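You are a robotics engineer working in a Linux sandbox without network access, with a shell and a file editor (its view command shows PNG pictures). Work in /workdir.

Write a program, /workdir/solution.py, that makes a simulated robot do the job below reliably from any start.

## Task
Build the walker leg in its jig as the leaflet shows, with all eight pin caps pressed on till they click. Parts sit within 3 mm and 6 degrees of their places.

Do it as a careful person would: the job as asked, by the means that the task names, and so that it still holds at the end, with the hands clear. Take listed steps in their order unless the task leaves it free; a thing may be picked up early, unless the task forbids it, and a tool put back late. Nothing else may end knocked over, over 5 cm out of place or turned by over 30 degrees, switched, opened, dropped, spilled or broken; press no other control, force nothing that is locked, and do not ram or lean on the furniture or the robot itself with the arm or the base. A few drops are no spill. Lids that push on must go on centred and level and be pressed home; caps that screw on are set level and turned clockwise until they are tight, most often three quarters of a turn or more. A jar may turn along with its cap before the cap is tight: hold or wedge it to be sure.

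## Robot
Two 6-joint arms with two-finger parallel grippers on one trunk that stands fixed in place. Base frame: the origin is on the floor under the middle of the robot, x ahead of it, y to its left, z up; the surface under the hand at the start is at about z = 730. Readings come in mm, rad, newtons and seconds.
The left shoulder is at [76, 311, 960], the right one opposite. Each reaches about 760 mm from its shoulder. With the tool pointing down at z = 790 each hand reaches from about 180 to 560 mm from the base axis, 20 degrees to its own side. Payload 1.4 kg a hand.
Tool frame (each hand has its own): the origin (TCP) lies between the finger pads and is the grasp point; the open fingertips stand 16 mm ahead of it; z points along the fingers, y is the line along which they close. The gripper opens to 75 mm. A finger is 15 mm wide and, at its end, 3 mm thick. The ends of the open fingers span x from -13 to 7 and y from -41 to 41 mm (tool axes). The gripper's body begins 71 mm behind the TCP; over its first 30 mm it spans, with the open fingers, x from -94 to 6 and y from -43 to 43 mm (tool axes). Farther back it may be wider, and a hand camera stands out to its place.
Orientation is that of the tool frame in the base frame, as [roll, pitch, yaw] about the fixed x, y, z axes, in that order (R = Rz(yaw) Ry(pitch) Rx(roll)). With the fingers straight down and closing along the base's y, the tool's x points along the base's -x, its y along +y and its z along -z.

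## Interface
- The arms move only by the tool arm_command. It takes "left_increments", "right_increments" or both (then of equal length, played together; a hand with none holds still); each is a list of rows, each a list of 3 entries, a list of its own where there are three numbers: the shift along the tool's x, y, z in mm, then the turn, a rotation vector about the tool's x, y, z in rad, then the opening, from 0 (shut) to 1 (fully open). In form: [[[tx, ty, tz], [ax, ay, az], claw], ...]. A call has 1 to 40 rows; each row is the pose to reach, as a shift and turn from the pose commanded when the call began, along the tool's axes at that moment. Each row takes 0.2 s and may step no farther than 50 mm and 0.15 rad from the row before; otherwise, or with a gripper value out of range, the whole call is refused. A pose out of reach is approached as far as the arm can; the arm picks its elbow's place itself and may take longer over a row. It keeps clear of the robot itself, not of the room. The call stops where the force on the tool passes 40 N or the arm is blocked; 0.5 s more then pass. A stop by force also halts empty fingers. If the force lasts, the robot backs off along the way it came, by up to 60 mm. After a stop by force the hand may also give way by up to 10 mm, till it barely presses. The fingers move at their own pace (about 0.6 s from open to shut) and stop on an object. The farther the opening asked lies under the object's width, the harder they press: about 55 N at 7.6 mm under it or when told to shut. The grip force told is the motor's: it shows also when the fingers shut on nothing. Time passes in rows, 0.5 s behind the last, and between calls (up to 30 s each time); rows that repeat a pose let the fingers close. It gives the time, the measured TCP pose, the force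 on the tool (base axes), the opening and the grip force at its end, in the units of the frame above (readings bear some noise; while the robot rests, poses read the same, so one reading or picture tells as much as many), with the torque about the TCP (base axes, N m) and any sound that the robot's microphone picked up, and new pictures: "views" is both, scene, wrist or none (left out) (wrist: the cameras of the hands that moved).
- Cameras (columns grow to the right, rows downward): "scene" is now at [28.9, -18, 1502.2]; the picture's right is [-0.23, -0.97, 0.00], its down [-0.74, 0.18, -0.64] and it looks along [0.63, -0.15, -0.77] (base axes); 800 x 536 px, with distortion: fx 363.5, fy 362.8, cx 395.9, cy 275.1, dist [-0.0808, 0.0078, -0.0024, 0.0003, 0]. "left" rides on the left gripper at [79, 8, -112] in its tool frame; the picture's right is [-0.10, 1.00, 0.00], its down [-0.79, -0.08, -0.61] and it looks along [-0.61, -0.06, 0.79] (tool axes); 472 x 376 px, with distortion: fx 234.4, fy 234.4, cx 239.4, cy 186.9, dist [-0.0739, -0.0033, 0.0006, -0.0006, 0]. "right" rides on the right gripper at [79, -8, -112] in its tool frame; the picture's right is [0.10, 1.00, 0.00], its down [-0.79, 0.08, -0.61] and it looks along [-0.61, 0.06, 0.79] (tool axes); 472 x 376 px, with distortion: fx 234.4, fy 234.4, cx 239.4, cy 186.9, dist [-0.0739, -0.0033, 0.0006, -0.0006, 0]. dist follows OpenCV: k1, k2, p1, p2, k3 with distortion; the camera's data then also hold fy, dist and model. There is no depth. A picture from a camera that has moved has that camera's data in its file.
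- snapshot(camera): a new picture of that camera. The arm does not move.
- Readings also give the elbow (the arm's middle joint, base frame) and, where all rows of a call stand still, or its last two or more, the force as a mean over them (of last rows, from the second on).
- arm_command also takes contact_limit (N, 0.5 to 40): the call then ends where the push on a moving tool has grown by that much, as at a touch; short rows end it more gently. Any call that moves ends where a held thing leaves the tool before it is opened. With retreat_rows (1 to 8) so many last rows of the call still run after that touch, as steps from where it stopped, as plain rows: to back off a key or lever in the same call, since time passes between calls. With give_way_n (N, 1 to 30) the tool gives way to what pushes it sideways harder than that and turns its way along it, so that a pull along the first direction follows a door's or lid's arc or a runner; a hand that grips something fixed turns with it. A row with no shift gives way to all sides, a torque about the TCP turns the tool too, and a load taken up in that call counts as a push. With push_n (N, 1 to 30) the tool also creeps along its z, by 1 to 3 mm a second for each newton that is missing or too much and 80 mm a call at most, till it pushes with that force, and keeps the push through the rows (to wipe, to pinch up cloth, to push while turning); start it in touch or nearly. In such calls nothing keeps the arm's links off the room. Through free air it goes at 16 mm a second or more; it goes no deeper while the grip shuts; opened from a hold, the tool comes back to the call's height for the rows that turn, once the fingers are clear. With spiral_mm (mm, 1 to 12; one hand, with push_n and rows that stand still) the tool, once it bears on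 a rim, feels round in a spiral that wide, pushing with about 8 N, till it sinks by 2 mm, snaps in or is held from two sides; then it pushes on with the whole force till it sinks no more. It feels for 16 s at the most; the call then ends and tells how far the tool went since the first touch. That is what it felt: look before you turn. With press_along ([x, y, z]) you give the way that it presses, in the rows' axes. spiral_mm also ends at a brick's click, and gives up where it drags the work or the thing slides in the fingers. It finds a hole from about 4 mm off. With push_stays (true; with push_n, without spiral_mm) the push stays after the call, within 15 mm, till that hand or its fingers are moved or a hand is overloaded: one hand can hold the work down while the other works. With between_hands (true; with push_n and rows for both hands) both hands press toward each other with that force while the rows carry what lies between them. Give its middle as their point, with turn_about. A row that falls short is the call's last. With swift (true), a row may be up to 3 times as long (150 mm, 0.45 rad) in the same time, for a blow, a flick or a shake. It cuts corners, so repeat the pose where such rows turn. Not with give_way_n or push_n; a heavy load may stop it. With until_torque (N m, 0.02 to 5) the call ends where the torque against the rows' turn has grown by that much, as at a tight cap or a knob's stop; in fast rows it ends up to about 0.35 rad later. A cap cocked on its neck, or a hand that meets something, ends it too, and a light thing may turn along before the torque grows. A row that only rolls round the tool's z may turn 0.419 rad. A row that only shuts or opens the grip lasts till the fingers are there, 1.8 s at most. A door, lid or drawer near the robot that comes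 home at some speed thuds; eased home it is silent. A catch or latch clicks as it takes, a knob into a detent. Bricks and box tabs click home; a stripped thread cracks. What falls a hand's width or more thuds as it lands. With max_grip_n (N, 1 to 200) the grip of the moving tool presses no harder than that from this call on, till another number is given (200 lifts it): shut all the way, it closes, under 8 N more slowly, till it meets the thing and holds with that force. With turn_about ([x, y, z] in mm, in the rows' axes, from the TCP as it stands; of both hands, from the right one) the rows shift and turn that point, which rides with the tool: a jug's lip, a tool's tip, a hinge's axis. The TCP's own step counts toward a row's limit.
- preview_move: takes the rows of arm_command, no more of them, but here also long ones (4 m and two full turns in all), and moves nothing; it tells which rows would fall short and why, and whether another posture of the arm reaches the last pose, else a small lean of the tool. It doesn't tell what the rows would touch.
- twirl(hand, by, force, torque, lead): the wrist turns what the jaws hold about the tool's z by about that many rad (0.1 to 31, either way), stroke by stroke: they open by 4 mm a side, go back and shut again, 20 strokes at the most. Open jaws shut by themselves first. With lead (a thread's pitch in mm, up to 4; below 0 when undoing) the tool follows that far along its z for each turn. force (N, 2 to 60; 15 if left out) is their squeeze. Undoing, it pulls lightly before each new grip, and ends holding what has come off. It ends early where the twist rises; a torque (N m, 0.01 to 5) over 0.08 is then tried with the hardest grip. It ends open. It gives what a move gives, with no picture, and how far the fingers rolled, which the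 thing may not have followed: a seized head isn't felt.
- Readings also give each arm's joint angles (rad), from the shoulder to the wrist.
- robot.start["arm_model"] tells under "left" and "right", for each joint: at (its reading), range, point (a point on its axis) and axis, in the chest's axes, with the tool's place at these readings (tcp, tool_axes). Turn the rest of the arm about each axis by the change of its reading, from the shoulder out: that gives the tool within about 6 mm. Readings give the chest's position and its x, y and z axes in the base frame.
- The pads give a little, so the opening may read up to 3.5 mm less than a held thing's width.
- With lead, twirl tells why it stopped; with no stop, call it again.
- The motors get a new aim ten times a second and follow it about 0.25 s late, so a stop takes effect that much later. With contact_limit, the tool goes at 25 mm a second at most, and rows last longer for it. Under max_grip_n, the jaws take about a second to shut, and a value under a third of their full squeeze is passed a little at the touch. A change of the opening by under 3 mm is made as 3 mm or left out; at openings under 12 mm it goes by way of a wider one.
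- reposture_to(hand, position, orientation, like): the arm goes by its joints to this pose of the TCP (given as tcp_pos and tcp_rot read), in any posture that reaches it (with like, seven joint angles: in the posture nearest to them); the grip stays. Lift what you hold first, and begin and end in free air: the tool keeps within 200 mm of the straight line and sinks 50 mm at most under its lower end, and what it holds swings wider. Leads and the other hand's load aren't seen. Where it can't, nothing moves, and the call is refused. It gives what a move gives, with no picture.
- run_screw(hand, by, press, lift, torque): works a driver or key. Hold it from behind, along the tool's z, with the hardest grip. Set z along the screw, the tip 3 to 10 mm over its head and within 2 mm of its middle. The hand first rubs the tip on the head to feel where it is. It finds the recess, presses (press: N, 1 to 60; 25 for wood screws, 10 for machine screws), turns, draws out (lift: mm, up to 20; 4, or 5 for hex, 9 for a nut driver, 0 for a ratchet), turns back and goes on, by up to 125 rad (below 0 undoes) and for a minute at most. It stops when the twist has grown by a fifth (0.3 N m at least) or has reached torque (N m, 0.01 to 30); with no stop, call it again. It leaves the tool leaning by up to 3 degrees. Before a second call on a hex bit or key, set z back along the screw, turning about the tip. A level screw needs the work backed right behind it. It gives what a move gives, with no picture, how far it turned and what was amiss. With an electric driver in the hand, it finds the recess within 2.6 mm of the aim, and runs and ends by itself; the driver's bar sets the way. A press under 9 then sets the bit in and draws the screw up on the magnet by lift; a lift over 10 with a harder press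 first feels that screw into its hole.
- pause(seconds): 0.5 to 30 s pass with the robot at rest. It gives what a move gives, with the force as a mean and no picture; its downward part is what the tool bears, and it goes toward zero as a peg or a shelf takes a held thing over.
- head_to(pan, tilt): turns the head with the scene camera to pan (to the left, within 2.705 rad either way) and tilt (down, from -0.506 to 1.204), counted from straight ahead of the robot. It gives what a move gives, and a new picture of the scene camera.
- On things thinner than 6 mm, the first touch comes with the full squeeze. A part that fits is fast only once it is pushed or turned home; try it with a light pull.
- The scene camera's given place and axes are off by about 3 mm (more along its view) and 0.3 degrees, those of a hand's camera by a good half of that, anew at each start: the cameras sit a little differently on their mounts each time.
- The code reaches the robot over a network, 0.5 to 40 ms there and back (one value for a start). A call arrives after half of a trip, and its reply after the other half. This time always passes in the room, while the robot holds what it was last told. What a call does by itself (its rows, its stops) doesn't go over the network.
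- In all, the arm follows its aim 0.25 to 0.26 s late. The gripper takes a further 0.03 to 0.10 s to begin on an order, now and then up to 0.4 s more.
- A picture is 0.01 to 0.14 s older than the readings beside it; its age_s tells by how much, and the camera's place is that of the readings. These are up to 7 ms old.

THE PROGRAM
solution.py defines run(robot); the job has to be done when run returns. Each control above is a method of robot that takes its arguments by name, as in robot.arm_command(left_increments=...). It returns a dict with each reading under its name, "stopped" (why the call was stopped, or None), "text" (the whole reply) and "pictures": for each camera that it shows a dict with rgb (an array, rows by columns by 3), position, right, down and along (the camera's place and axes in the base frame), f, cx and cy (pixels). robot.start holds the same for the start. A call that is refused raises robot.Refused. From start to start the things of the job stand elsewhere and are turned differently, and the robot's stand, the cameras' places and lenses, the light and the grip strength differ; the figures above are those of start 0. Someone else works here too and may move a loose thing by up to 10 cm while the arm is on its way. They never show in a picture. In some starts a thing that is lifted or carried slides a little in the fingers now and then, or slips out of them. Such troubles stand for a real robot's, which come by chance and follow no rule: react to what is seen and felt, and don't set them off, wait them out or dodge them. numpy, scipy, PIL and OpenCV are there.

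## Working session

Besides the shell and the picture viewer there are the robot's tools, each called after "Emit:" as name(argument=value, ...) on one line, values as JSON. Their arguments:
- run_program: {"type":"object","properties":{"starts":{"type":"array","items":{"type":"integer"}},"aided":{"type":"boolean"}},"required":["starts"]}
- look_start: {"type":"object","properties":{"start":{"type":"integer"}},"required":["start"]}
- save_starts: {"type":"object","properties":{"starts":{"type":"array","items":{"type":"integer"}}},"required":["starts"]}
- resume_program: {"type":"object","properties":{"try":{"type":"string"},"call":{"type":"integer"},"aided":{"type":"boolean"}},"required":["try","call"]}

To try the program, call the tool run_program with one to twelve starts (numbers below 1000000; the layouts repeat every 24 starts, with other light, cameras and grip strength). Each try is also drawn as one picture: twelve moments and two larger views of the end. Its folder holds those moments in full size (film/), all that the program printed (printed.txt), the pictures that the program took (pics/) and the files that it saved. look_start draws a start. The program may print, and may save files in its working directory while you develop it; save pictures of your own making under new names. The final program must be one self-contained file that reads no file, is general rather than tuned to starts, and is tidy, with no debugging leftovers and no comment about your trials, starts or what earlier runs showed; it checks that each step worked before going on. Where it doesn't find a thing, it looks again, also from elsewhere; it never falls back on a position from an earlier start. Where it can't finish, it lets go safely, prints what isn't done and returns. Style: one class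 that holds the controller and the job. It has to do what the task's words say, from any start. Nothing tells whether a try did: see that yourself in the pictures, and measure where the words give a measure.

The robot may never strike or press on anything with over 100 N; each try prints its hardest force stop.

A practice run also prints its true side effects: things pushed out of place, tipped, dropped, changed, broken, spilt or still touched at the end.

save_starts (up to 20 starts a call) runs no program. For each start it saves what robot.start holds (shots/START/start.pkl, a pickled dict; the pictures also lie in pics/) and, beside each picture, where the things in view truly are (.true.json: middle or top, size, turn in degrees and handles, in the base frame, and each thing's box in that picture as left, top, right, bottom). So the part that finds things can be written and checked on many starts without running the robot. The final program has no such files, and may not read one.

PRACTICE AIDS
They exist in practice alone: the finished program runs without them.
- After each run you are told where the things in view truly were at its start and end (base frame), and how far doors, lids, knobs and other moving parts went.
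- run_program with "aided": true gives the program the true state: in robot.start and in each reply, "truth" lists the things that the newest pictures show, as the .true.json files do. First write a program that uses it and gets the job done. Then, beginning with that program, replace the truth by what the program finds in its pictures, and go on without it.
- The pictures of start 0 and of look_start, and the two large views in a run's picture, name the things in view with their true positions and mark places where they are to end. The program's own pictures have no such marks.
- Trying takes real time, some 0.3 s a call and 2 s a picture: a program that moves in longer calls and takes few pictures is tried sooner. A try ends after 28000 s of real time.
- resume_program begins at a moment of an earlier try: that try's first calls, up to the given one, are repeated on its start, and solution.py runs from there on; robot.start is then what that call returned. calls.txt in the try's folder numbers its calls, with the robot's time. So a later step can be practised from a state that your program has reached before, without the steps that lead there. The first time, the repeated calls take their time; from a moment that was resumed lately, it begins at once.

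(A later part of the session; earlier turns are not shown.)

```bash
cd /workdir && sed -n 900,1330p solution.py
```

```text
    shown &= ~at(silhouette(view, standing, 2), pixels)
    vivid = cv2.dilate(np.uint8(norm(tint[..., 1:]) > 0.55), disc(3)) > 0
    green = np.float32(greenness(tint) * (shown & ~vivid))[..., None] + 1e-4
    ground = cv2.GaussianBlur(green * tint, (0, 0), 20) / cv2.GaussianBlur(green, (0, 0), 20)[..., None]
    lighter, greener, _ = np.moveaxis(tint - ground, -1, 0)
    grey = oddness(tint, shown) * ramp(-greener, 0.03, 0.09) * ~vivid if {'hip', 'sole'} & set(names) else 0
    shade = {'hip': grey * ramp(lighter, 0, 0.3), 'sole': grey * ramp(lighter, 0.8, 0.45)}
    leads = []
    for name in names:
        if name == 'cap':
            light = cv2.GaussianBlur(tint[..., 0], (0, 0), 1.2)
            ring = np.sort([np.roll(light, np.round(7.5 * about(2, a)[:2, 0]).astype(int), (0, 1))
                            for a in np.arange(12) * np.pi / 6], 0)
            darker = np.minimum(ring[1] - light, 0.7) * 1.4 + 0.1 * (ring[6] - light)
            score = darker * likeness(cv2.blur(tint, (5, 5)), name)
            score *= ramp(cv2.blur(lighter, (3, 3)), 0.3, -0.1)
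        else:
            match, size = np.float32(likeness(tint, name) * shade.get(name, 1) * shown), FOOTPRINTS[name]
            score = np.full(match.shape, -1.0)
            for yaw in np.arange(0, np.pi, np.pi / (4 if size[1] > 20 else 14)):
                core, near, far = (stencil(np.add(size, grow), yaw) for grow in (0, 26, 44))
                core, near, far = ((covered(match, k), k.sum()) for k in (core, near, far))
                score = np.maximum(score, core[0] / core[1] - 1.5 * (far[0] - near[0]) / (far[1] - near[1]))
        score = score * shown * ramp(beyond(board, BOARD_SIZE, cells).max(-1), 140, 40)
        peaks = score * (score >= cv2.dilate(score, disc(5)))
        for _ in range(14 if name == 'cap' else 5):
            i = np.unravel_index(peaks.argmax(), peaks.shape)
            if peaks[i] > 0.15:
                leads.append(Record(name=name, xy=cells[i], score=min(peaks[i], 1)))
            peaks[norm(cells - cells[i]) < (13 if name == 'cap' else 24)] = 0
    return sorted(leads, key=lambda lead: -lead.score)


def ways_to_lie(kind, R, xy, platforms):
    """How a part turned by R may lie about a place: flat on a platform, flat beside it or tipped over an edge of it.

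    A platform is (pose, size, height of its top, height of the ground). Gives attitudes, heights and beliefs.
    """
    for T, size, top, ground in platforms:
        out = beyond(T, size, xy)
        if out.max() < 15:
            yield R, top, belief((6, 6, 1.5), (0.015, 0.015, 0.1))
        if out.max() > -10 and ground == TABLE:
            yield R, ground, belief((6, 6, 1.5), (0.015, 0.015, 0.1))
        for axis in (0, 1):
            away = T[:3, axis] * np.sign((xy - T[:2, 3]) @ T[:2, axis])
            half = np.ptp(kind.body.hull @ R.T @ away) / 2
            if -15 < out[axis] < half + 10 and out[1 - axis] < 15 and half > 10:
                tilt = np.arcsin(min((top - ground) / (half + np.clip(out[axis], 0.1 * half, 0.9 * half)), 0.6))
                prior = belief((6, 6, 2.5), (0.05, 0.12, 0.1), np.c_[away, np.cross(Z, away), Z])
                yield rot(tilt * np.cross(Z, away)) @ R, ground, prior


def misfit(kind, T, platforms):
    """By how many mm a part in a pose would sink into a platform or have its weight on the wrong side of an edge."""
    points, centre = apply(T, kind.body.hull), apply(T, [kind.centre])[0]
    lowest, worst = points[:, 2].min(), 0.0
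    for P, size, top, _ in platforms:
        out = beyond(P, size, centre[:2]).max()
        if abs(lowest - top) < 5:
            worst = max(worst, out)
        elif lowest < top:
            worst = max(worst, -out, np.minimum(top - points[:, 2] - 1.5, -beyond(P, size, points[:, :2]).max(1)).max())
    return worst


def in_line(view, T, centre, point):
    """T shifted, at its height, so that the camera sees its centre in line with a point."""
    eye, centre = view.T[:3, 3], apply(T, [centre])[0]
    return shifted(T, eye + (point - eye) * (centre[2] - eye[2]) / (point[2] - eye[2]) - centre)


def board_tint(view, pixel):
    """The tint of the board near a pixel."""
    tint = tints(view.rgb[::4, ::4])
    far = norm(grid(*[np.arange(0, n, 4) for n in view.free.shape])[:, ::-1] - pixel).reshape(tint.shape[:2])
    weights = greenness(tint) * (norm(tint[..., 1:]) < 0.45) / (far + 20) ** 3 + 1e-12
    return np.tensordot(weights, tint, 2) / weights.sum()


def colour_match(view, kind, T):
    """How well the colours within and about a part's outline agree with it."""
    inner, near, far = (silhouette(view, [(kind.body, T)], grow) & view.free for grow in (-2, 2, 5))
    if not inner.any() or not (far & ~near).any():
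        return 0.0
    inner, outer = tints(view.rgb[inner]), tints(view.rgb[far & ~near])
    if kind.name in HUES:
        return ramp(likeness(inner, kind.name).mean() - likeness(outer, kind.name).mean(), 0.1, 0.45)
    lighter, greener, warmer = (inner - board_tint(view, project(view, T[:3, 3]))).T
    if kind.name == 'hip':
        return ramp(np.median(lighter), 0.25, 0.52)
    if kind.name == 'cap':
        contrast = np.median(outer[:, 0]) - np.percentile(inner[:, 0], 15)
        return ramp(np.median(lighter), 0.45, 0.18) * ramp(contrast, 0.05, 0.25)
    return (ramp(np.percentile(lighter, 90), 0.9, 0.62) * ramp(np.percentile(greener, 85), -0.03, -0.08)
            * ramp(np.percentile(np.abs(warmer), 70), 0.17, 0.08))


def appraise(view, kind, T, prior, platforms, others, least_colour=0.0):
    """Fits a part near a pose; the fit's merit tells how well edges, colours and support agree."""
    found = fit(view, [(kind.body, np.eye(4))], T, prior, (4, 3) + FINE, others)
    merit = (found.score + found.all_round) / 2 * max(colour_match(view, kind, found.T), least_colour)
    merit -= 0.03 * max(misfit(kind, found.T, platforms) - 1.5, 0)
    return Record(kind=kind, name=kind.name, T=found.T, xy=apply(found.T, [kind.centre])[0, :2], merit=merit)


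def refind(view, thing, spread, others, least_colour=0.0):
    """Fits a part that was seen before and may seem to lie off by about so many mm."""
    kind, cap = thing.kind, thing.name == 'cap'
    prior = belief((spread, spread, 1 if cap else 1.6), (0.012, 0.012, 0.02 * spread))
    swung = slide(view, [(kind.body, np.eye(4))], thing.T, int(3 * spread))[0]
    starts = thing.T, in_line(view, thing.T, kind.centre, apply(swung, [kind.centre])[0])
    return max((appraise(view, kind, T, prior, (), others, least_colour) for T in starts), key=lambda f: f.merit)


CAP_ATTITUDES = [np.eye(3)] + [about(2, yaw) @ about(1, np.pi / 2) for yaw in np.arange(12) * np.pi / 12]


def reversed_cap(view, T):
    """How much the end that the camera faces, with a dark hole or without, speaks for a cap being upside down."""
    facing = T[:3, 2] @ unit(view.T[:3, 3] - T[:3, 3])
    rings = [np.c_[circle(0, 0, r), np.full(24, 12.0 * (facing > 0))] for r in (1.5, 4.8)]
    middle, rim = (tints(at(view.rgb, project(view, apply(T, ring))))[:, 0].mean() for ring in rings)
    return (rim - middle - 0.08 - 0.1 * abs(T[2, 2])) * np.sign(facing) * (abs(facing) > 0.45)


def overlap(a, b):
    """Whether two finds claim the same place."""
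    return any(cv2.pointPolygonTest(convex(apply(one.T, one.kind.body.hull)[:, :2]), tuple(other.xy), True) > -3
               for one, other in ((a, b), (b, a)))


def alike(a, b):
    """Whether two finds are of one kind of part in much the same pose."""
    turns = (a.T @ a.kind.symmetries)[:, :3, :3] * b.T[:3, :3]
    return a.name == b.name and norm(a.xy - b.xy) < 8 and (a.name == 'cap' or turns.sum((1, 2)).max() > 2.85)


def propped(view, guess, platforms, others):
    """Fits a part that may lean or lie on another one."""
    kind, centre = guess.kind, apply(guess.T, [guess.kind.centre])[0]
    T = in_line(view, shifted(guess.T, 5 * Z), kind.centre, centre)
    T = fit(view, [(kind.body, np.eye(4))], T, belief((8, 8, 7), 0.25), COARSE, others).T
    lowest = apply(T, kind.body.hull)[:, 2].min()
    drop = min((level - lowest for _, _, *levels in platforms for level in levels), key=abs)
    if drop > -5:
        T = in_line(view, shifted(T, drop * Z), kind.centre, apply(T, [kind.centre])[0])
    found = appraise(view, kind, T, belief((4, 4, 1), 0.04), platforms, others)
    found.merit -= 0.12
    return found


def identify(view, kind, xy, rests, platforms, others):
    """The ways in which a part of a kind may lie about a place, as fits, the likeliest first."""
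    fits = []
    for number, rest in enumerate(rests):
        repeats = (kind.symmetries[:, :3, :3] @ rest[2, :3] @ rest[2, :3] > 0.999).sum()
        families = {}
        for yaw in np.arange(0, 2 * np.pi / repeats - 1e-6, min(5 / kind.radius, 0.2)):
            for R, level, prior in ways_to_lie(kind, about(2, yaw) @ rest[:3, :3], xy, platforms):
                T = in_line(view, shifted(resting(kind.body, R), (*xy, level)), kind.centre, np.r_[xy, BOARD + 7])
                swung, vote = slide(view, [(kind.body, np.eye(4))], T, 7 if kind.name == 'cap' else 20)
                T = in_line(view, T, kind.centre, apply(swung, [kind.centre])[0])
                family = families.setdefault((level, R[2] @ rest[2, :3] > 0.999), [])
                family.append((vote - 0.01 * misfit(kind, T, platforms), T, prior))
        for family in families.values():
            for _, T, prior in sorted(family, key=lambda guess: -guess[0])[:3]:
                fits.append(appraise(view, kind, T, prior, platforms, others))
                fits[-1].merit -= 0.06 * (number > 0)
    best = max(fits, key=lambda found: found.merit, default=None)
    if best and kind.name != 'cap' and 0.2 < best.merit < CREDIBLE[kind.name] + 0.25:
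        fits.append(propped(view, best, platforms, others))
    return sorted(fits, key=lambda found: -found.merit)


# ---------------------------------------------------------------- how each part goes into its seat

SOLE_PROUD = 10.0  # the fingers let go of the sole this far over its seat, for the foot is in their way


def corner(x, y, toward=None, lean=None):
    """A way in for a part without a lead-in.

    The part comes tilted by lean about its lowest corner and off toward the middle of its pocket;
    it is then slid toward the pocket's corner and set level.
    """
    toward = unit(np.sign([x, y, 0.0]) if toward is None else np.array(toward))
    lean = 0.085 * np.cross(Z, toward) if lean is None else np.array(lean)
    return Record(low=np.array([x, y, 0.0]), toward=toward, lean=lean)


STRAIGHT = Record(low=np.zeros(3), toward=np.zeros(3), lean=np.zeros(3))

# depth: how far the part sinks from the first touch; home: how far over its seat it is surely in; push: in newtons.
ENTRIES = {
    'hip': Record(depth=5, home=3.2, push=7,
                  ways=[corner(x, y * side) for x, y in ((-20, 22.5), (24, 26.5)) for side in (-1, 1)]),
    'knee': Record(depth=5, home=3.2, push=7, ways=[corner(x, y) for x in (-24, 24) for y in (-25, 25)]),
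    'foot': Record(depth=5, home=3.2, push=7, ways=[corner(-19, -38.5), corner(-19, 13.5)]),
    'sole': Record(depth=16, home=13, push=5,
                   ways=[corner(-9, -3, (-0.8, 1, 0), (-0.1, 0, 0)), corner(-9, -23, (-0.8, -1, 0), (0.1, 0, 0))]),
    'thigh': Record(depth=15, home=5, push=5, ways=[STRAIGHT]),
    'shin': Record(depth=15, home=5, push=5, ways=[STRAIGHT]),
    'cap': Record(depth=7, home=3.5, push=5, ways=[STRAIGHT]),
}
CLICK_FORCES = (22, 28)


def first_touch(seat, depth, way):
    """The pose in which a part first meets its seat."""
    T = shifted(seat, depth * Z)
    low = apply(T, [way.low])[0]
    return pose(low - 3.2 * seat[:3, :3] @ way.toward, rot(seat[:3, :3] @ way.lean)) @ pose(-low) @ T


# ---------------------------------------------------------------- the controller and the job

PATIENCE = 20  # setbacks that are put up with on the way to one more filled seat


class Setback(Exception):
    """A step did not work out; the part has to be looked for again."""


class LegBuilder:
    """Controls both arms and does the job."""

    def __init__(self, robot):
        self.robot = robot
        self.arms = [Record(name=name, side=side, error=ERROR_MEAN.copy(), doubt=np.diag(ERROR_SPREAD ** 2), q=None,
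                            lag=0.0, trail=np.zeros(6), claw=1.0, held=None, calibrated=False, parked=False)
                     for name, side in (('left', 1), ('right', -1))]
        self.heard = ''
        self.note(robot.start)
        for arm in self.arms:
            arm.aim = arm.q
            arm.mount = inv(forward(arm.side, arm.q)) @ make_view(robot.start['pictures'][arm.name]).T
        self.kinds, self.seats = catalogue(), seats_of_leg()
        self.jig, self.jig_doubt = None, np.zeros(3)
        self.board = self.rough_board = None
        self.bare = np.zeros(CELLS.shape[:2], bool)  # where the board was seen to be empty
        self.loose, self.leads = [], []  # parts that were made out, and places where there may be one
        self.shunned = []  # tool poses at which a step failed
        self.regrasps = 0  # parts laid down since a seat was filled
        self.upset = set()  # kinds of which a part may lie any way up
        self.busy, self.unheard = None, 0  # the arm at work; caps that sit on their pins but gave no click
        self.audits = {4, 8, 16}  # the numbers of filled seats at which all of them are looked over
        self.patience = PATIENCE

    # ------------------------------------------------------------ readings

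    def note(self, reply):
        """Takes in the readings of a reply."""
        for arm in self.arms:
            turn = Rotation.from_euler('xyz', reply[arm.name + '_tcp_rot']).as_matrix()
            read = pose(reply[arm.name + '_tcp_pos'], turn)
            q = inverse(arm.side, read)
            moved = np.zeros(6) if arm.q is None else q - arm.q
            arm.lag = np.clip(arm.lag - moved[0], -SHOULDER_PLAY, SHOULDER_PLAY)
            keep = np.ones(30)
            keep[REST] = np.exp(-norm(moved) / 0.5)
            arm.error *= keep
            arm.doubt = arm.doubt * np.outer(keep, keep) + np.diag((1 - keep ** 2) * ERROR_SPREAD ** 2)
            arm.q, arm.load, arm.width = q, gravity(arm.side, q), reply[arm.name + '_gripper_width']
        self.heard += str(reply.get('heard') or '')
        return reply

    def tool(self, arm, error=None):
        """Where the tool truly is."""
        return true_tool(arm.side, arm.q + np.r_[arm.lag, np.zeros(5)], arm.error if error is None else error, arm.load)

    def camera(self, arm, error=None):
        """Where the hand's camera truly is."""
        error = arm.error if error is None else error
        return self.tool(arm, error) @ nudged(arm.mount, error[MOUNT])

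    def grip(self, arm):
        """The held part's pose in the tool's frame."""
        return nudged(arm.mount, arm.error[MOUNT]) @ arm.held.seen

    def carried(self, arm):
        """Where the held part truly is."""
        return self.camera(arm) @ arm.held.seen

    # ------------------------------------------------------------ moving

    def joints(self, arm, T):
        """The joint readings that bring the tool truly to T."""
        load = gravity(arm.side, joints_for(arm.side, T, arm.error))
        return joints_for(arm.side, T, arm.error, load) - np.r_[arm.lag, np.zeros(5)]

    def steer(self, arm, T, force=np.zeros(3), point=None):
        """The joint aim that holds the tool at T while it exerts a force at a point."""
        q = self.joints(arm, T)
        aim = inverse(arm.side, nudged(forward(arm.side, q), arm.trail))
        return aim if point is None else aim + leverage(arm.side, q, point) @ force / STIFFNESS

    def play(self, arm, steps, pressing=False):
        """Moves through steps of (joint aim, least number of rows to get there); tells whether all were in reach."""
        aims, arm.parked = [arm.aim], False
        for goal, rows in steps:
            goal = np.clip(goal, LIMITS[0] + 0.004, LIMITS[1] - 0.004)
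            joints = np.linspace(aims[-1], goal, 9)
            path = forward(arm.side, joints)
            strides = np.array([gap(A, B) for A, B in zip(path, path[1:])]) * 8
            need = max(norm(strides[:, :3]).max() / 42, norm(strides[:, 3:]).max() / 0.13,
                       np.abs(goal - aims[-1]).max() / 0.14, 8 * np.abs(np.diff(stretch(joints))).max())
            aims += list(np.linspace(aims[-1], goal, max(rows, int(need) + 1) + 1)[1:])
        aims = np.array(aims[1:])
        while len(aims):
            rows = inv(forward(arm.side, arm.aim)) @ forward(arm.side, aims[:40])
            turns = Rotation.from_matrix(rows[:, :3, :3]).as_rotvec()
            count = np.argmax(np.r_[norm(turns), 4] > 2.8)
            increments = [[T[:3, 3].tolist(), turn.tolist(), float(arm.claw)] for T, turn in zip(rows[:count], turns)]
            reply = self.note(self.robot.arm_command(**{arm.name + '_increments': increments}, views='none'))
            if reply['stopped']:
                arm.aim = arm.q
                raise Setback(reply['stopped'])
            if short := re.search(r'out of reach.*?row (\d+)', reply['text']):
                arm.aim = [arm.aim, *aims][int(short[1]) - 1] if pressing else arm.q
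                return False
            arm.aim, aims = aims[count - 1], aims[count:]
        return True

    def move(self, arm, T, rows=1):
        arm.trail = np.zeros(6)
        self.play(arm, [(self.joints(arm, T), rows)])

    def lower(self, arm, T, height):
        """Comes down slowly to a height over T, and learns by how much the tool trails its aim."""
        goal = self.steer(arm, nudged(T, height * slant(arm.side, self.as_read(arm, T))))
        far = norm(gap(forward(arm.side, arm.aim), forward(arm.side, goal))[:3])
        brisk = [(goal + (arm.aim - goal) * 9 / far, int(far / 14))] if far > 14 else []
        self.play(arm, brisk + [(goal, 3)])
        arm.trail = gap(forward(arm.side, arm.q), forward(arm.side, arm.aim))

    def hover(self, arm, T, height):
        """Travels to over T and comes down to a height."""
        self.travel(arm, nudged(T, (height + 17) * slant(arm.side, self.as_read(arm, T))))
        self.lower(arm, T, height)

    def lift(self, arm, height, rows=4):
        """Goes straight up, and a little toward the shoulder where the arm would be stretched."""
        tool = self.tool(arm)
        up = shifted(tool, height * unit(Z - tool[2, 1] * tool[:3, 1] * (arm.held is None)))
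        goals = shifted(up, np.arange(20)[:, None] * unit((shoulder(arm.side) - tool[:3, 3]) * [1, 1, 0]))
        bent = joints_for(arm.side, goals, arm.error, arm.load)[:, 2] > min(arm.q[2], STRETCHED)
        self.move(arm, goals[bent.argmax() if bent.any() else -1], rows)

    def as_read(self, arm, T):
        """What the readings will be when the tool is truly at T."""
        return forward(arm.side, self.joints(arm, T))

    def set_opening(self, arm, width, rows=3):
        arm.claw = np.clip(width / OPEN, 0, 1)
        self.play(arm, [(arm.aim, rows)])

    def travel(self, arm, T):
        """Goes up as far as need be, across and down to T."""
        def truly(q):
            return stand(arm.side, arm.error) @ forward(arm.side, q + arm.error[OFFSET] + arm.error[SAG] * arm.load)

        end, relief = self.joints(arm, T), self.relief(floor=BOARD + 24)
        q = np.linspace(arm.q, end, int(np.abs(end - arm.q).max() / 0.1) + 2)
        line, lift = truly(q), np.zeros((len(q), 3))
        load = apply(self.grip(arm), arm.held.kind.body.points[::4]) if arm.held else np.zeros((1, 3))
        least = min(20, *trunk_gap(line[[0, -1]]))
        for _ in range(4):
            poses = truly(q)
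            room = np.min([*hand_room(relief, poses, arm.width), headroom(relief.blunt, apply(poses, load))], 0)
            want = np.c_[np.maximum(least - trunk_gap(poses), 0), np.zeros(len(q)), np.clip(28 - room, 0, 120)]
            if want.max() < 3:
                break
            lift += cv2.dilate(want, np.ones((5, 1), np.uint8))
            q = joints_for(arm.side, shifted(line, lift), arm.error, arm.load)
            q = np.clip(q, LIMITS[0] + 0.03, LIMITS[1] - 0.03)
        arm.trail = np.zeros(6)
        self.play(arm, [(aim, 1) for aim in (*q[int(lift[0, 2] == 0):], end)])
        if norm(gap(forward(arm.side, arm.q), forward(arm.side, end))[:3]) > 30:
            arm.aim = arm.q
            raise Setback('the arm did not get there')

    def park(self, arm):
        """Takes a hand out to its side, clear of the work."""
        if not arm.parked:
            self.travel(arm, pose([250, 480 * arm.side, 980], tool_turn(0)))
            arm.parked = True

    # ------------------------------------------------------------ seeing the jig

    def look(self, arm):
        """A picture from a hand's camera, with the camera's true pose."""
        reply = self.robot.snapshot(camera=arm.name)
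        self.heard += str(reply.get('heard') or '')
        view = make_view(reply['pictures'][arm.name])
        view.T = self.camera(arm)
        mask_hand(view, self.tool(arm), arm.width, 2 if arm.held else 4)
        return view

    @property
    def built(self):
        """The jig and the parts in it, each a (shape, pose in the jig's frame)."""
        parts = [(SHAPES[seat.name], seat.place) for seat in self.seats if seat.place is not None]
        return [(SHAPES['jig'], np.eye(4))] + parts

    def standing(self):
        """The jig and the parts in it, each a (shape, pose in the base frame)."""
        return [(body, self.jig @ T) for body, T in self.built]

    def screens(self, thing):
        """What may hide a loose part."""
        return self.standing() + [(SHAPES['board'], self.board)] * int(thing.T[2, 3] < BOARD - 2.5)

    def survey(self):
        """Parks the arms and finds the board, the jig and leads to the loose parts with the head camera."""
        for arm in self.arms:
            self.park(arm)
        for pan, tilt in ((0.0, 1.05), (0.25, 0.95), (-0.25, 1.15)):
            view = make_view(self.robot.head_to(pan=pan, tilt=tilt)['pictures']['scene'])
            board = find_board(view)
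            jig = None if board is None else find_jig(view, board, self.built)
            if jig is not None:
                break
        else:
            raise Setback('the jig was not found')
        if self.jig is None:
            self.jig, self.board, self.rough_board = jig, board, board
        elif norm(gap(self.jig, jig) * [1, 1, 1, 150, 150, 150]) > 8:
            self.jig, self.jig_doubt = jig, np.array([25, 25, 4e-4])
        self.note_bare(view)
        cells = window(board, board[:2, 3], BOARD_SIZE / 2 + 130)
```

```bash
cd /workdir && sed -n 1330,1790p solution.py
```

```text
        cells = window(board, board[:2, 3], BOARD_SIZE / 2 + 130)
        self.leads = find_leads(view, cells, board, self.standing(), self.wanted())
        self.leads = [lead for lead in self.leads if not self.explained(lead, self.loose)]

    def learn(self, arm, miss, noise):
        """Corrects the arm's errors and the jig's pose by a measurement, miss(errors, jig), if it is likely enough."""
        def jig(state):
            return nudged(self.jig, np.r_[state[30:32], 0, 0, 0, state[32]])

        state = before = np.r_[arm.error, 0, 0, 0]
        doubt = np.diag(np.r_[np.zeros(30), self.jig_doubt])
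        doubt[:30, :30] = arm.doubt
        for _ in range(3):
            r, *others = (miss(s[:30], jig(s)) for s in (state, *(state + 1e-5 * np.eye(33))))
            J = (np.array(others) - r).T / 1e-5
            S = J @ doubt @ J.T + noise
            gain = doubt @ J.T @ np.linalg.inv(S)
            r = r + J @ (before - state)
            state = before - gain @ r
        if r @ np.linalg.solve(S, r) > 16 + 4 * len(r):
            return False
        doubt -= gain @ S @ gain.T
        arm.error, arm.doubt, self.jig, self.jig_doubt = state[:30], doubt[:30, :30], jig(state), np.diag(doubt)[30:]
        return True

    def sight_jig(self, arm, view, search=False):
        """Finds the jig in a hand camera's picture; learns the arm's errors from it, and how the jig has shifted."""
        others = [(arm.held.kind.body, self.carried(arm))] if arm.held else []
        if search:
            starts = [slide(view, self.built, self.jig @ pose(R=about(2, a)), 40)[0]
                      for a in np.radians([-6, -3, 0, 3, 6])]
            found = best_fit(fit(view, self.built, T, belief(15, 0.1), (9, 9) + COARSE, others)
                             for T in starts + [self.jig])
        else:
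            found = fit(view, self.built, self.jig, belief(3, 0.015), (5, 4) + FINE, others)
        view.matched = found.score if found.count >= 40 else 1.0
        if found.score < 0.3 or found.count < 40:
            return False
        seen = inv(view.T) @ found.T
        noise = 1.5 * np.linalg.inv(found.info)
        learnt = self.learn(arm, lambda error, jig: gap(jig, self.camera(arm, error) @ seen), noise)
        view.T = self.camera(arm)
        return learnt

    def regain_jig(self, arm):
        """Looks for the jig where it may have been pushed to: from above it, and then with the head."""
        for _ in range(2):
            self.jig_doubt = self.jig_doubt + [100, 100, 2e-3]
            T, cost = self.vantages(arm, apply(self.jig, [(0, 0, 15)])[0], 280)
            self.travel(arm, T[cost.argmin()])
            view = self.look(arm)
            if self.sight_jig(arm, view, search=True):
                return
            self.survey()
        raise Setback('the jig is lost')

    def vantages(self, arm, target, far):
        """Tool poses, with costs, from which the hand's camera has a point in clear view from so far or farther."""
        *turns, extra = grid(HEADINGS, np.linspace(-0.4, 0.8, 7), (-0.4, -0.2, 0, 0.2, 0.4), (0, 45, 100)).T
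        R = tool_turn(*turns)
        T = pose(target - R @ arm.mount[:3, 3] - (far + extra)[:, None] * (R @ SIGHT), R)
        cost = posture_cost(arm.side, arm.error, T, 0, 0.3) + ((np.arccos(-R[:, 2] @ SIGHT) - 0.45) / 0.35) ** 2
        cost += np.maximum(40 - trunk_gap(T), 0) / 10 + extra / 25 + 5 * trunk_hides((T @ arm.mount)[:, :3, 3], target)
        return T, np.where(np.min(hand_room(self.relief(floor=BOARD + 20), T, OPEN), 0) > 22, cost, np.inf)

    def use(self, arm):
        """Makes an arm the one that works: the other goes out of the way, and its own errors are learnt."""
        if self.busy not in (None, arm):
            self.park(self.busy)
        self.busy = arm
        if not arm.calibrated:
            self.calibrate(arm)

    def calibrate(self, arm):
        """Looks at the jig from far, then in postures that differ as much as may be."""
        centre, arm.claw, sightings = apply(self.jig, [(0, 0, 15)])[0], 1.0, 0
        T, cost = self.vantages(arm, centre, 310)
        poses = [T[cost.argmin()]]
        T, cost = self.vantages(arm, centre, 235)
        T = T[cost < cost.min() + 2.2]
        q = joints_for(arm.side, T, arm.error, TYPICAL_LOAD) * [1, 1, 1, 1, 1.3, 0.45]
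        chosen = [norm(q - q.mean(0)).argmin()]
        for _ in range(6):
            chosen.append(norm(q[:, None] - q[chosen]).min(1).argmax())
        for T in poses + [T[i] for i in chosen[:1] + sorted(chosen[1:], key=lambda i: q[i, 5])]:
            self.travel(arm, T)
            view = self.look(arm)
            sightings += self.sight_jig(arm, view, search=True)
            self.note_bare(view)
        arm.calibrated = sightings > 3
        if not arm.calibrated:
            arm.error, arm.doubt = ERROR_MEAN.copy(), np.diag(ERROR_SPREAD ** 2)
            self.survey()
            raise Setback('the jig was not seen')

    def check_grip(self, arm, view, first=False):
        """Finds how the part sits in the fingers, and whether it has slid since the first look."""
        held, axes = arm.held, self.tool(arm)[:3, :3]
        body, T, cap = [(held.kind.body, np.eye(4))], view.T @ held.anchor, held.kind.name == 'cap' and held.firm
        if first or not cap:
            prior = belief((1, 2, 1), (0.01, 0.02, 0.02), axes)
        else:
            prior = belief((0.3, 0.3, 0.6), 0.01, T[:3, :3])
        found = fit(view, body, T, prior, (5, 4) * first + FINE, self.standing(), self.carried(arm))
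        if found.score < 0.85 * held.score:
            if held.firm:
                turns, spread = np.outer((-0.15, 0.15), Y), (0.02, 0.2, 0.02)
            else:  # the part may have swung square to the fingers, or any other way
                face = max(np.vstack([T[:3, :3].T, -T[:3, :3].T]) @ axes, key=lambda normal: normal[1])
                turns, spread = np.vstack([np.cross(face, Y), 0.3 * np.eye(3), -0.3 * np.eye(3)]), 0.2
            prior = belief((0.4, 0.4, 4), 0.01, T[:3, :3]) if cap else belief((5, 2, 4), spread, axes)
            pad = self.tool(arm) @ pose(PAD)
            starts = [shifted(T, d * Z) for d in (0, -4, 3)]
            if not cap:
                starts += [pad @ pose(R=rot(turn)) @ inv(pad) @ T for turn in turns]
                starts += [shifted(T, d * axes[:, 0]) for d in (-5, 5)]
            slid = best_fit(fit(view, body, T, prior, COARSE[2 * cap:], self.standing(), start) for start in starts)
            if slid.score > found.score + 0.1:
                found, first = slid, True
        held.seen = inv(view.T) @ found.T
        if first:
            held.anchor, held.score = held.seen, max(found.score, 0.65)
        return found.score

    # ------------------------------------------------------------ finding parts

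    def wanted(self):
        return [name for name in self.kinds if self.open_seats(name)]

    def note_bare(self, view):
        """Notes where a picture shows the board to be empty."""
        tint, shown, _ = from_above(view, CELLS, BOARD)
        self.bare[shown] = cv2.blur(np.float32(greenness(tint)), (3, 3))[shown] > 0.4

    def expect(self, kind, T):
        """Notes a loose part that is known to have been left in a pose."""
        self.loose.append(Record(kind=kind, name=kind.name, T=T, xy=apply(T, [kind.centre])[0, :2],
                                 merit=0.9, fresh=False, looks=0, evidence=0.15))

    def suspect(self, kind, T):
        """Notes that a part has strayed, and may lie any way up near a pose."""
        self.leads.append(Record(name=kind.name, xy=apply(T, [kind.centre])[0, :2], score=URGENT))
        self.upset.add(kind.name)

    def explained(self, lead, things):
        """Whether a lead points to one of the things."""
        return any(thing.name == lead.name and norm(thing.xy - lead.xy) < 10 + 0.3 * thing.kind.radius
                   for thing in things)

    def look_at(self, xy, far, unlike=()):
        """A picture of a place on the table from close by, unlike earlier views; None if no hand gets there."""
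        options = []
        for arm in self.arms:
            T, cost = self.vantages(arm, np.r_[xy, BOARD + 5], far)
            cost += 0.4 * np.abs(joints_for(arm.side, T, arm.error, TYPICAL_LOAD) - arm.q).max(1) * (arm is self.busy)
            cost += 1.5 * (arm is not self.busy) - arm.side * np.clip(xy[1] / 60, -2, 2)
            for view in unlike:
                cost += 4 * np.exp(-norm(T[:, :3, :3] @ SIGHT - unit(np.r_[xy, BOARD] - view.T[:3, 3])) ** 2 / 0.25)
            options.append((cost.min(), arm, T[cost.argmin()]))
        cost, arm, T = min(options, key=lambda option: option[0])
        if cost == np.inf:
            return None
        self.use(arm)
        arm.claw = 1.0
        self.travel(arm, T)
        view = self.look(arm)
        self.sight_jig(arm, view)
        return view

    def inspect(self, target, unlike, thorough):
        """Looks closely at a thing or a lead and takes stock there."""
        self.leads = [lead for lead in self.leads if lead is not target]
        view = self.look_at(target.xy, 205, unlike)
        if view is None:
            self.loose = [thing for thing in self.loose if thing is not target]
        else:
            self.take_stock(view, target, thorough)
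        return view

    def examine(self, cap):
        """Settles from several sides how a cap lies that may have fallen over, for one view can deceive."""
        kind, views, fits = cap.kind, [], []
        level = apply(cap.T, kind.body.hull)[:, 2].min()
        for _ in range(3):
            view = self.look_at(cap.xy, 175, views)
            if view is None:
                return
            guesses = [Record(kind=kind, name='cap', T=shifted(resting(kind.body, R), (*cap.xy, level)))
                       for R in CAP_ATTITUDES]
            views.append(view)
            fits.append([refind(view, guess, 4, self.screens(guess), 0.7) for guess in guesses])
        merits = np.array([[found.merit for found in row] for row in fits])
        k = (merits.mean(0) + 0.03 * (np.arange(len(CAP_ATTITUDES)) == 0)).argmax()
        cap.T = fits[merits[:, k].argmax()][k].T
        if sum(reversed_cap(view, row[k].T) * row[k].merit for view, row in zip(views, fits)) > 0:
            cap.T = cap.T @ pose(12 * Z, about(0, np.pi))
        if cap.T[2, 2] < 0.9:
            self.upset.add('cap')

    def take_stock(self, view, target, thorough):
        """Makes out the parts about a target, if thorough also on the jig, and forgets those that are not there."""
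        standing = self.standing()
        prior = belief((5, 5, 1), (0.002, 0.002, 0.008))
        found = fit(view, [(SHAPES['board'], np.eye(4))], self.rough_board, prior, COARSE, standing)
        self.board = levelled(found.T, BOARD) if found.score > 0.3 else self.rough_board
        platforms = [(self.board, BOARD_SIZE, BOARD, TABLE), (self.jig, JIG_SIZE, BOARD + JIG_TOP, BOARD)]
        self.note_bare(view)

        def in_view(item):
            ring = np.c_[circle(*item.xy, 0.7 * self.kinds[item.name].radius + 6, 8), np.full(8, BOARD + 7)]
            return norm(item.xy - target.xy) < 110 and at(view.free, project(view, ring)).all()

        finds = [refind(view, thing, 4, self.screens(thing))
                 for thing in self.loose if in_view(thing) or thing is target]
        finds = [thing for thing in finds if thing.merit > CREDIBLE[thing.name] + 0.1]
        leads = find_leads(view, window(self.board, target.xy, 190), self.board, standing[thorough:], self.wanted())
        leads = [lead for lead in leads
                 if lead.score > 0.25 and norm(lead.xy - target.xy) < 110 and not self.explained(lead, finds)]
        if not any(lead.name == target.name and norm(lead.xy - target.xy) < 8 for lead in leads):
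            leads.append(target)
        for lead in leads:
            kind = self.kinds[lead.name]
            usual = lead.name in ('hip', 'knee', 'foot') and lead.name not in self.upset
            finds += identify(view, kind, lead.xy, kind.rests[:1] if usual else kind.rests, platforms, standing)[:1]
        for thing in finds:
            thing.fresh = norm(thing.xy - target.xy) < 50
            earlier = [old for old in self.loose if old.name == thing.name and norm(old.xy - thing.xy) < 25]
            thing.looks = thing.fresh + max((old.looks for old in earlier), default=0)
            before = max((old.evidence for old in earlier if alike(old, thing)), default=0)
            thing.evidence = thing.merit - CREDIBLE[thing.name] + before
        finds = [thing for thing in finds if thing.merit > CREDIBLE[thing.name]]
        finds += [thing for thing in self.loose if not in_view(thing) and thing is not target]
        self.loose = []
        for thing in sorted(finds, key=lambda thing: {'cap': 0.45, 'sole': 0.2}.get(thing.name, 0) - thing.merit):
            if not any(overlap(thing, other) for other in self.loose):
                self.loose.append(thing)
        self.leads = [lead for lead in self.leads if not self.explained(lead, self.loose)
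                      and not (in_view(lead) and norm(lead.xy - target.xy) < 60)]

    def failures_at(self, xy):
        return sum(norm(T[:2, 3] - xy) < 40 for T in self.shunned)

    def promise(self, item):
        """How likely a thing or a lead is to yield the wanted part with little trouble."""
        if hasattr(item, 'merit'):
            worth = item.merit + 0.15 * item.fresh - 0.12 * item.looks * (item.evidence < CONVINCING)
        else:
            worth = 0.65 * item.score
        handy = 0.08 * np.tanh(self.busy.side * item.xy[1] / 80) if self.busy else 0
        return worth - 0.1 * min(self.failures_at(item.xy), 4) + handy

    def find(self, name):
        """A loose part of a kind, just seen from close by.

        Looks at the places that are known, then searches with the head camera, then all over the board with the hands.
        """
        for thing in self.loose:
            thing.fresh = False
        for stage, least in (('known', 0.2), ('head', 0.0), ('sweep', -np.inf)):
            if stage == 'head':
                self.survey()
                self.upset.add(name)
            if stage == 'sweep':
                places = apply(self.board, grid(np.linspace(-360, 360, 7), (-150, 0, 150), [0]))
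                places = np.vstack([apply(self.jig, grid((-100, 0, 100), [0], [0])), places])
                self.leads += [Record(name=name, xy=p[:2], score=0.2) for p in places]
            view = None
            for _ in range(70):
                candidates = [item for item in self.loose + self.leads if item.name == name]
                best = max(candidates, key=self.promise, default=None)
                fresh = getattr(best, 'fresh', False)
                if fresh and (best.evidence >= CONVINCING or best.looks > 5):
                    return best
                if best is None or self.promise(best) < least:
                    break
                view = self.inspect(best, [view] if fresh and view else [], stage == 'sweep')
        self.patience -= 4
        for seat in self.seats:  # the part may be in a seat where it was not made out
            seat.unsure = seat.place is None and seat.aimed is not None
        raise Setback('no %s was found' % name)

    # ------------------------------------------------------------ planning

    def open_seats(self, name):
        return [seat for seat in self.seats if seat.name == name and seat.place is None]

    def relief(self, without=None, floor=0.0):
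        """The heights of all on the table; what is beside and behind the board, as the leaflet, is taken to be tall."""
        def box(x, y):
            return grid(x, y)[[0, 2, 3, 1]]

        if self.board is None:
            return relief_of([(box((150, 950), (-750, 750)), BOARD + 50)])
        sure = [thing for thing in self.loose if thing.merit > CREDIBLE[thing.name] + 0.1 or thing is without]
        bodies = [(SHAPES['board'], self.board), *self.standing()]
        bodies += [(thing.kind.body, thing.T) for thing in sure if thing is not without]
        patches = [patch for body, T in bodies for patch in patches_of(body, T)]
        parts = np.vstack([apply(thing.T, thing.kind.body.hull) for thing in sure] + [self.board[:3, 3]])
        back = max(patches[0][0][:, 0].max() + 60, parts[:, 0].max() + 18)
        for side in (1, -1):
            edge = max((side * patches[0][0][:, 1]).max() + 70, (side * parts[:, 1]).max() + 35)
            patches.append((box((150, 950), (side * edge, side * 750)), TABLE + 40))
        patches += [(box((back + rise / 2, 950), (-750, 750)), TABLE + rise + 20) for rise in range(0, 240, 20)]
        return relief_of(patches + [(box((150, 950), (-750, 750)), floor)] * (floor > 0))

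    def grasp_costs(self, arm, relief, places, grasps, widths, rise, care=1.0, slack=0.0, press=0.0):
        """For each grasp, its least cost over the places that the part may have, and the number of that place."""
        costs = np.full((len(places), len(grasps)), np.inf)
        for batch in batches(np.argwhere(places[:, 2, :3] @ grasps[:, :3, 2].T < -0.5), 5000):
            T = places[batch[:, 0]] @ grasps[batch[:, 1]]
            cost = posture_cost(arm.side, arm.error, T, rise, care)
            keep = np.isfinite(cost) & (apply(T, [(1, 0, 16)])[:, 0, 2] + slack > TABLE)
            (i, j), T, cost = batch[keep].T, T[keep], cost[keep]
            for bad in self.shunned:
                turned, moved = 3 - (T[:, :3, :3] * bad[:3, :3]).sum((1, 2)), norm(T[:, :3, 3] - bad[:3, 3])
                cost += 2.5 * np.exp(-turned / 0.3 - (moved / 25) ** 2)
            cost += 3 * trunk_hides((T @ arm.mount)[:, :3, 3] + 13 * Z, T[:, :3, 3])
            costs[i, j] = cost + room_cost(relief, T, widths[j], slack, press)
        return costs.min(0), costs.argmin(0)

    def homes(self, kind):
        """All the poses in the jig's frame that a part of a kind may still be given, and the seat of each."""
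        pairs = [(seat.T @ S, seat) for seat in self.open_seats(kind.name) for S in kind.symmetries]
        return np.array([T for T, _ in pairs]), [seat for _, seat in pairs]

    def goal_costs(self, arm, relief, kind, grasps, widths):
        """For each grasp, the least cost of seating a part with it, and the number of the home for that."""
        places = shifted(self.jig @ self.homes(kind)[0], SOLE_PROUD * Z * (kind.name == 'sole'))
        costs, k = self.grasp_costs(arm, relief, places, grasps, widths, 45, 1.5, 3.0 if arm.held else 0.0)
        lean = np.arccos(np.clip(-(places[k] @ grasps)[:, 2, 2], -1, 1))
        return costs + (np.maximum(lean - STEEPEST_FIT, 0) / 0.1) ** 2, k

    def spots(self, relief, kind):
        """Poses on the board, in several turns, round which there is room for a part."""
        p = grid(np.arange(260, 620, 20), np.arange(-340, 341, 20), [BOARD])
        free = self.bare & (np.abs(at(relief.sharp, relief_pixels(CELLS)) - BOARD) < 0.5)
        distances = cv2.distanceTransform(np.uint8(free), cv2.DIST_L2, 3)
        room = CELL * at(distances, (p[:, 1::-1] - CELLS[0, 0, ::-1]) / CELL)
        p = p[room > min(kind.radius + (30 if kind.name == 'cap' else 10), room.max() - 6)]
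        return pose(p[::len(p) // 30 + 1, None], about(2, HEADINGS)).reshape(-1, 4, 4)

    def route(self, kind, holds, relief, direct=True):
        """Chooses among the holds (arm, grasps, widths, costs) and says where the part goes next, or gives None.

        The plan holds the arm, the number of the grasp, and either a seat and the part's pose in the jig's frame
        or no seat and the pose in which the part is laid down to be gripped anew.
        """
        best, detour = Record(cost=np.inf), REGRASP_COST * (1 + self.regrasps)
        homes, seats = self.homes(kind)
        for arm, grasps, widths, costs in holds if direct else ():
            cost, k = self.goal_costs(arm, relief, kind, grasps, widths)
            i = (cost + costs).argmin()
            if cost[i] + costs[i] < best.cost:
                best = Record(cost=cost[i] + costs[i], arm=arm, index=i, place=homes[k[i]], seat=seats[k[i]])
        if best.cost < detour + min(hold[3].min() for hold in holds):
            return best
        spots = self.spots(relief, kind)
        finals = [(arm, kind.costs + self.goal_costs(arm, relief, kind, kind.grasps, kind.widths)[0])
                  for arm in self.arms]
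        symmetries = kind.symmetries[:1] if kind.name == 'cap' else kind.symmetries

        def at_spots(arm, attitude, grasps, widths, costs, slack=0.0):
            """The cheapest grasp at each spot, and its cost."""
            costs = costs + room_cost(FLAT, attitude @ grasps, widths, slack)
            few = cheapest_of_each_turn(grasps, costs)
            if not len(few):
                return np.zeros(len(spots), int), np.full(len(spots), np.inf)
            cost = posture_cost(arm.side, arm.error, spots[:, None] @ (attitude @ grasps[few]), 45) + costs[few]
            return few[cost.argmin(1)], cost.min(1)

        onward = {}
        for release, rest, penalty in kind.lays:
            key = rest.tobytes()
            if key not in onward:
                ahead = np.min([at_spots(arm, rest @ S, kind.grasps, kind.widths, costs)[1]
                                for arm, costs in finals for S in symmetries], 0)
                onward[key] = np.minimum(ahead, 30 + 10 * (rest[2, 2] < 0.5) + norm(spots[:, :2, 3] - [380, 0]) / 50)
            for arm, grasps, widths, costs in holds:
                raised, slack = shifted(release, 1.5 * Z), 3.0 if arm.held else 0.0
                index, cost = at_spots(arm, raised, grasps, widths, costs, slack)
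                cost += onward[key] + penalty + detour
                for j in np.argsort(cost)[:40]:
                    if cost[j] >= best.cost:
                        break
                    if np.isfinite(room_cost(relief, spots[j] @ raised @ grasps[index[j]], widths[index[j]], slack)):
                        best = Record(cost=cost[j], arm=arm, index=index[j], seat=None,
                                      place=spots[j] @ raised, rest=spots[j] @ rest)
        return best if best.cost < np.inf else None

    def plan_pick(self, thing):
        """The route for a loose part, with the tool's pose on it and the width between the fingers."""
        kind, relief, best = thing.kind, self.relief(thing), None
        for makeshift in (False, True):
            if best and best.cost < 22:
                break
            grasps, widths, costs = makeshifts(kind) if makeshift else (kind.grasps, kind.widths, kind.costs)
            places, holds, tools = thing.T @ kind.symmetries, [], {}
            for arm in self.arms:
                cost, place = self.grasp_costs(arm, relief, places, grasps, widths, 40, press=3.0 * makeshift)
                k = np.flatnonzero(np.isfinite(cost))
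                if len(k):
                    price = cost[k] + costs[k] + 4 * makeshift + 0.7 * (arm is not self.busy)
                    holds.append((arm, grasps[k], widths[k], price))
                    tools[arm.name] = places[place[k]] @ grasps[k], widths[k]
            plan = self.route(kind, holds, relief, not makeshift) if holds else None
            if plan and not (best and best.cost < plan.cost):
                best, plan.makeshift = plan, makeshift
                plan.tool, plan.width = (a[plan.index] for a in tools[plan.arm.name])
                tight = cramped(relief, plan.tool, plan.width + AMPLE_PLAY)
                plan.opening = plan.width + (TIGHT_PLAY if tight else AMPLE_PLAY)
        return best

    def plan_touch(self, arms, stations):
        """How the shut fingertips best reach all stations (point, relief): cost, arm and tool pose about the point."""
        R = tool_turn(*grid(HEADINGS, (-0.15, 0, 0.2, 0.4, 0.6, 0.75), (-0.5, -0.2, 0, 0.2, 0.5)).T)
        tips = np.outer(1.25 - 5.75 * np.clip(5 * R[:, 2, 0], -1, 1), X) + 16 * Z
        hands, shut = pose(R=R) @ pose(-tips), np.full(len(R), 4 - TIGHT_PLAY)
        costs = np.array([sum(self.grasp_costs(arm, relief, pose(point)[None], hands, shut, 40, 2.0)[0]
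                              for point, relief in stations) for arm in arms])
        i, j = np.unravel_index(costs.argmin(), costs.shape)
        return Record(cost=costs[i, j], arm=arms[i], hand=hands[j])

    def shifts(self, thing, relief):
        """Shifts over free ground after which a part could be taken, each with its pose then; the best first."""
        kind, options = thing.kind, []
        grasps, widths, costs = (a[::7] for a in makeshifts(kind))
        points = apply(thing.T, kind.body.points[::3])
        ceiling = TABLE if points[:, 2].min() < TABLE + 4 and np.abs(thing.T[2, :3]).max() > 0.99 else BOARD
        rests = kind.rests + [kind.rests[0] @ S for S in kind.symmetries]
        rest = max((rest[:3, :3] for rest in rests), key=lambda R: R[2] @ thing.T[2, :3])
        level = rot(np.cross(thing.T[:3, :3] @ rest[2], Z)) @ thing.T[:3, :3]
        others = [item.xy for item in self.loose + [lead for lead in self.leads if lead.score > 0.5]
                  if norm(item.xy - thing.xy) > 20]
        for shift in grid((-70, -35, -14, 0, 14, 24), (-190, -110, -50, -14, 0, 14, 50, 110, 190), [0]):
            T = shifted(resting(kind.body, level), (*(thing.xy + shift[:2]), 0))
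            outline = apply(T, kind.body.hull)[:, :2]
            on_board = beyond(self.board, BOARD_SIZE, T[:2, 3]).max() < -8
            beside = (beyond(self.board, BOARD_SIZE, outline).max(1).min() > 3
                      and outline[:, 0].min() > self.board[0, 3] - BOARD_SIZE[1] / 2)
            swept = points + np.linspace(0, 1, 16)[:, None, None] * shift
            if norm(shift) and (on_board or beside) and at(relief.sharp, relief_pixels(swept[8:])).max() < ceiling + 1:
                T = shifted(T, (BOARD if on_board else TABLE) * Z)
                cost = np.min([self.grasp_costs(arm, relief, T @ kind.symmetries, grasps, widths, 40, press=3.0)[0]
                               + costs for arm in self.arms])
                cost += 4 * sum(norm(swept[..., :2] - xy).min() < 12 for xy in others)
                options.append((cost + abs(norm(shift) - 45) / 60, shift, T))
        return [(shift, T) for cost, shift, T in sorted(options, key=lambda option: option[0]) if cost < np.inf]

    def contacts(self, thing, shift, T):
        """Where the fingertips may start and end to shift a part to T, and how hard they press down on the way.

        They drag it by its top, and onto the board only by a place that is over the board; or push it from behind.
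        """
        centre, points = apply(thing.T, [thing.kind.centre])[0], apply(thing.T, thing.kind.body.points)
        heights, way, drags = apply(T, thing.kind.body.hull)[:, 2], unit(shift), []
        for offset in DRAG_SPOTS.get(thing.name, ()):
            spot = centre + thing.T[:3, :3] @ offset
            spot[2] = points[norm((points - spot)[:, :2]) < 9, 2].max()
            if heights.min() < BOARD - 1 or beyond(self.board, BOARD_SIZE, spot[:2]).max() < -2:
                drags.append((spot, np.r_[(spot + shift)[:2], heights.max()], DRAG_FORCE))
        band = points[np.abs((points - centre) @ np.cross(Z, way)) < 6]
```

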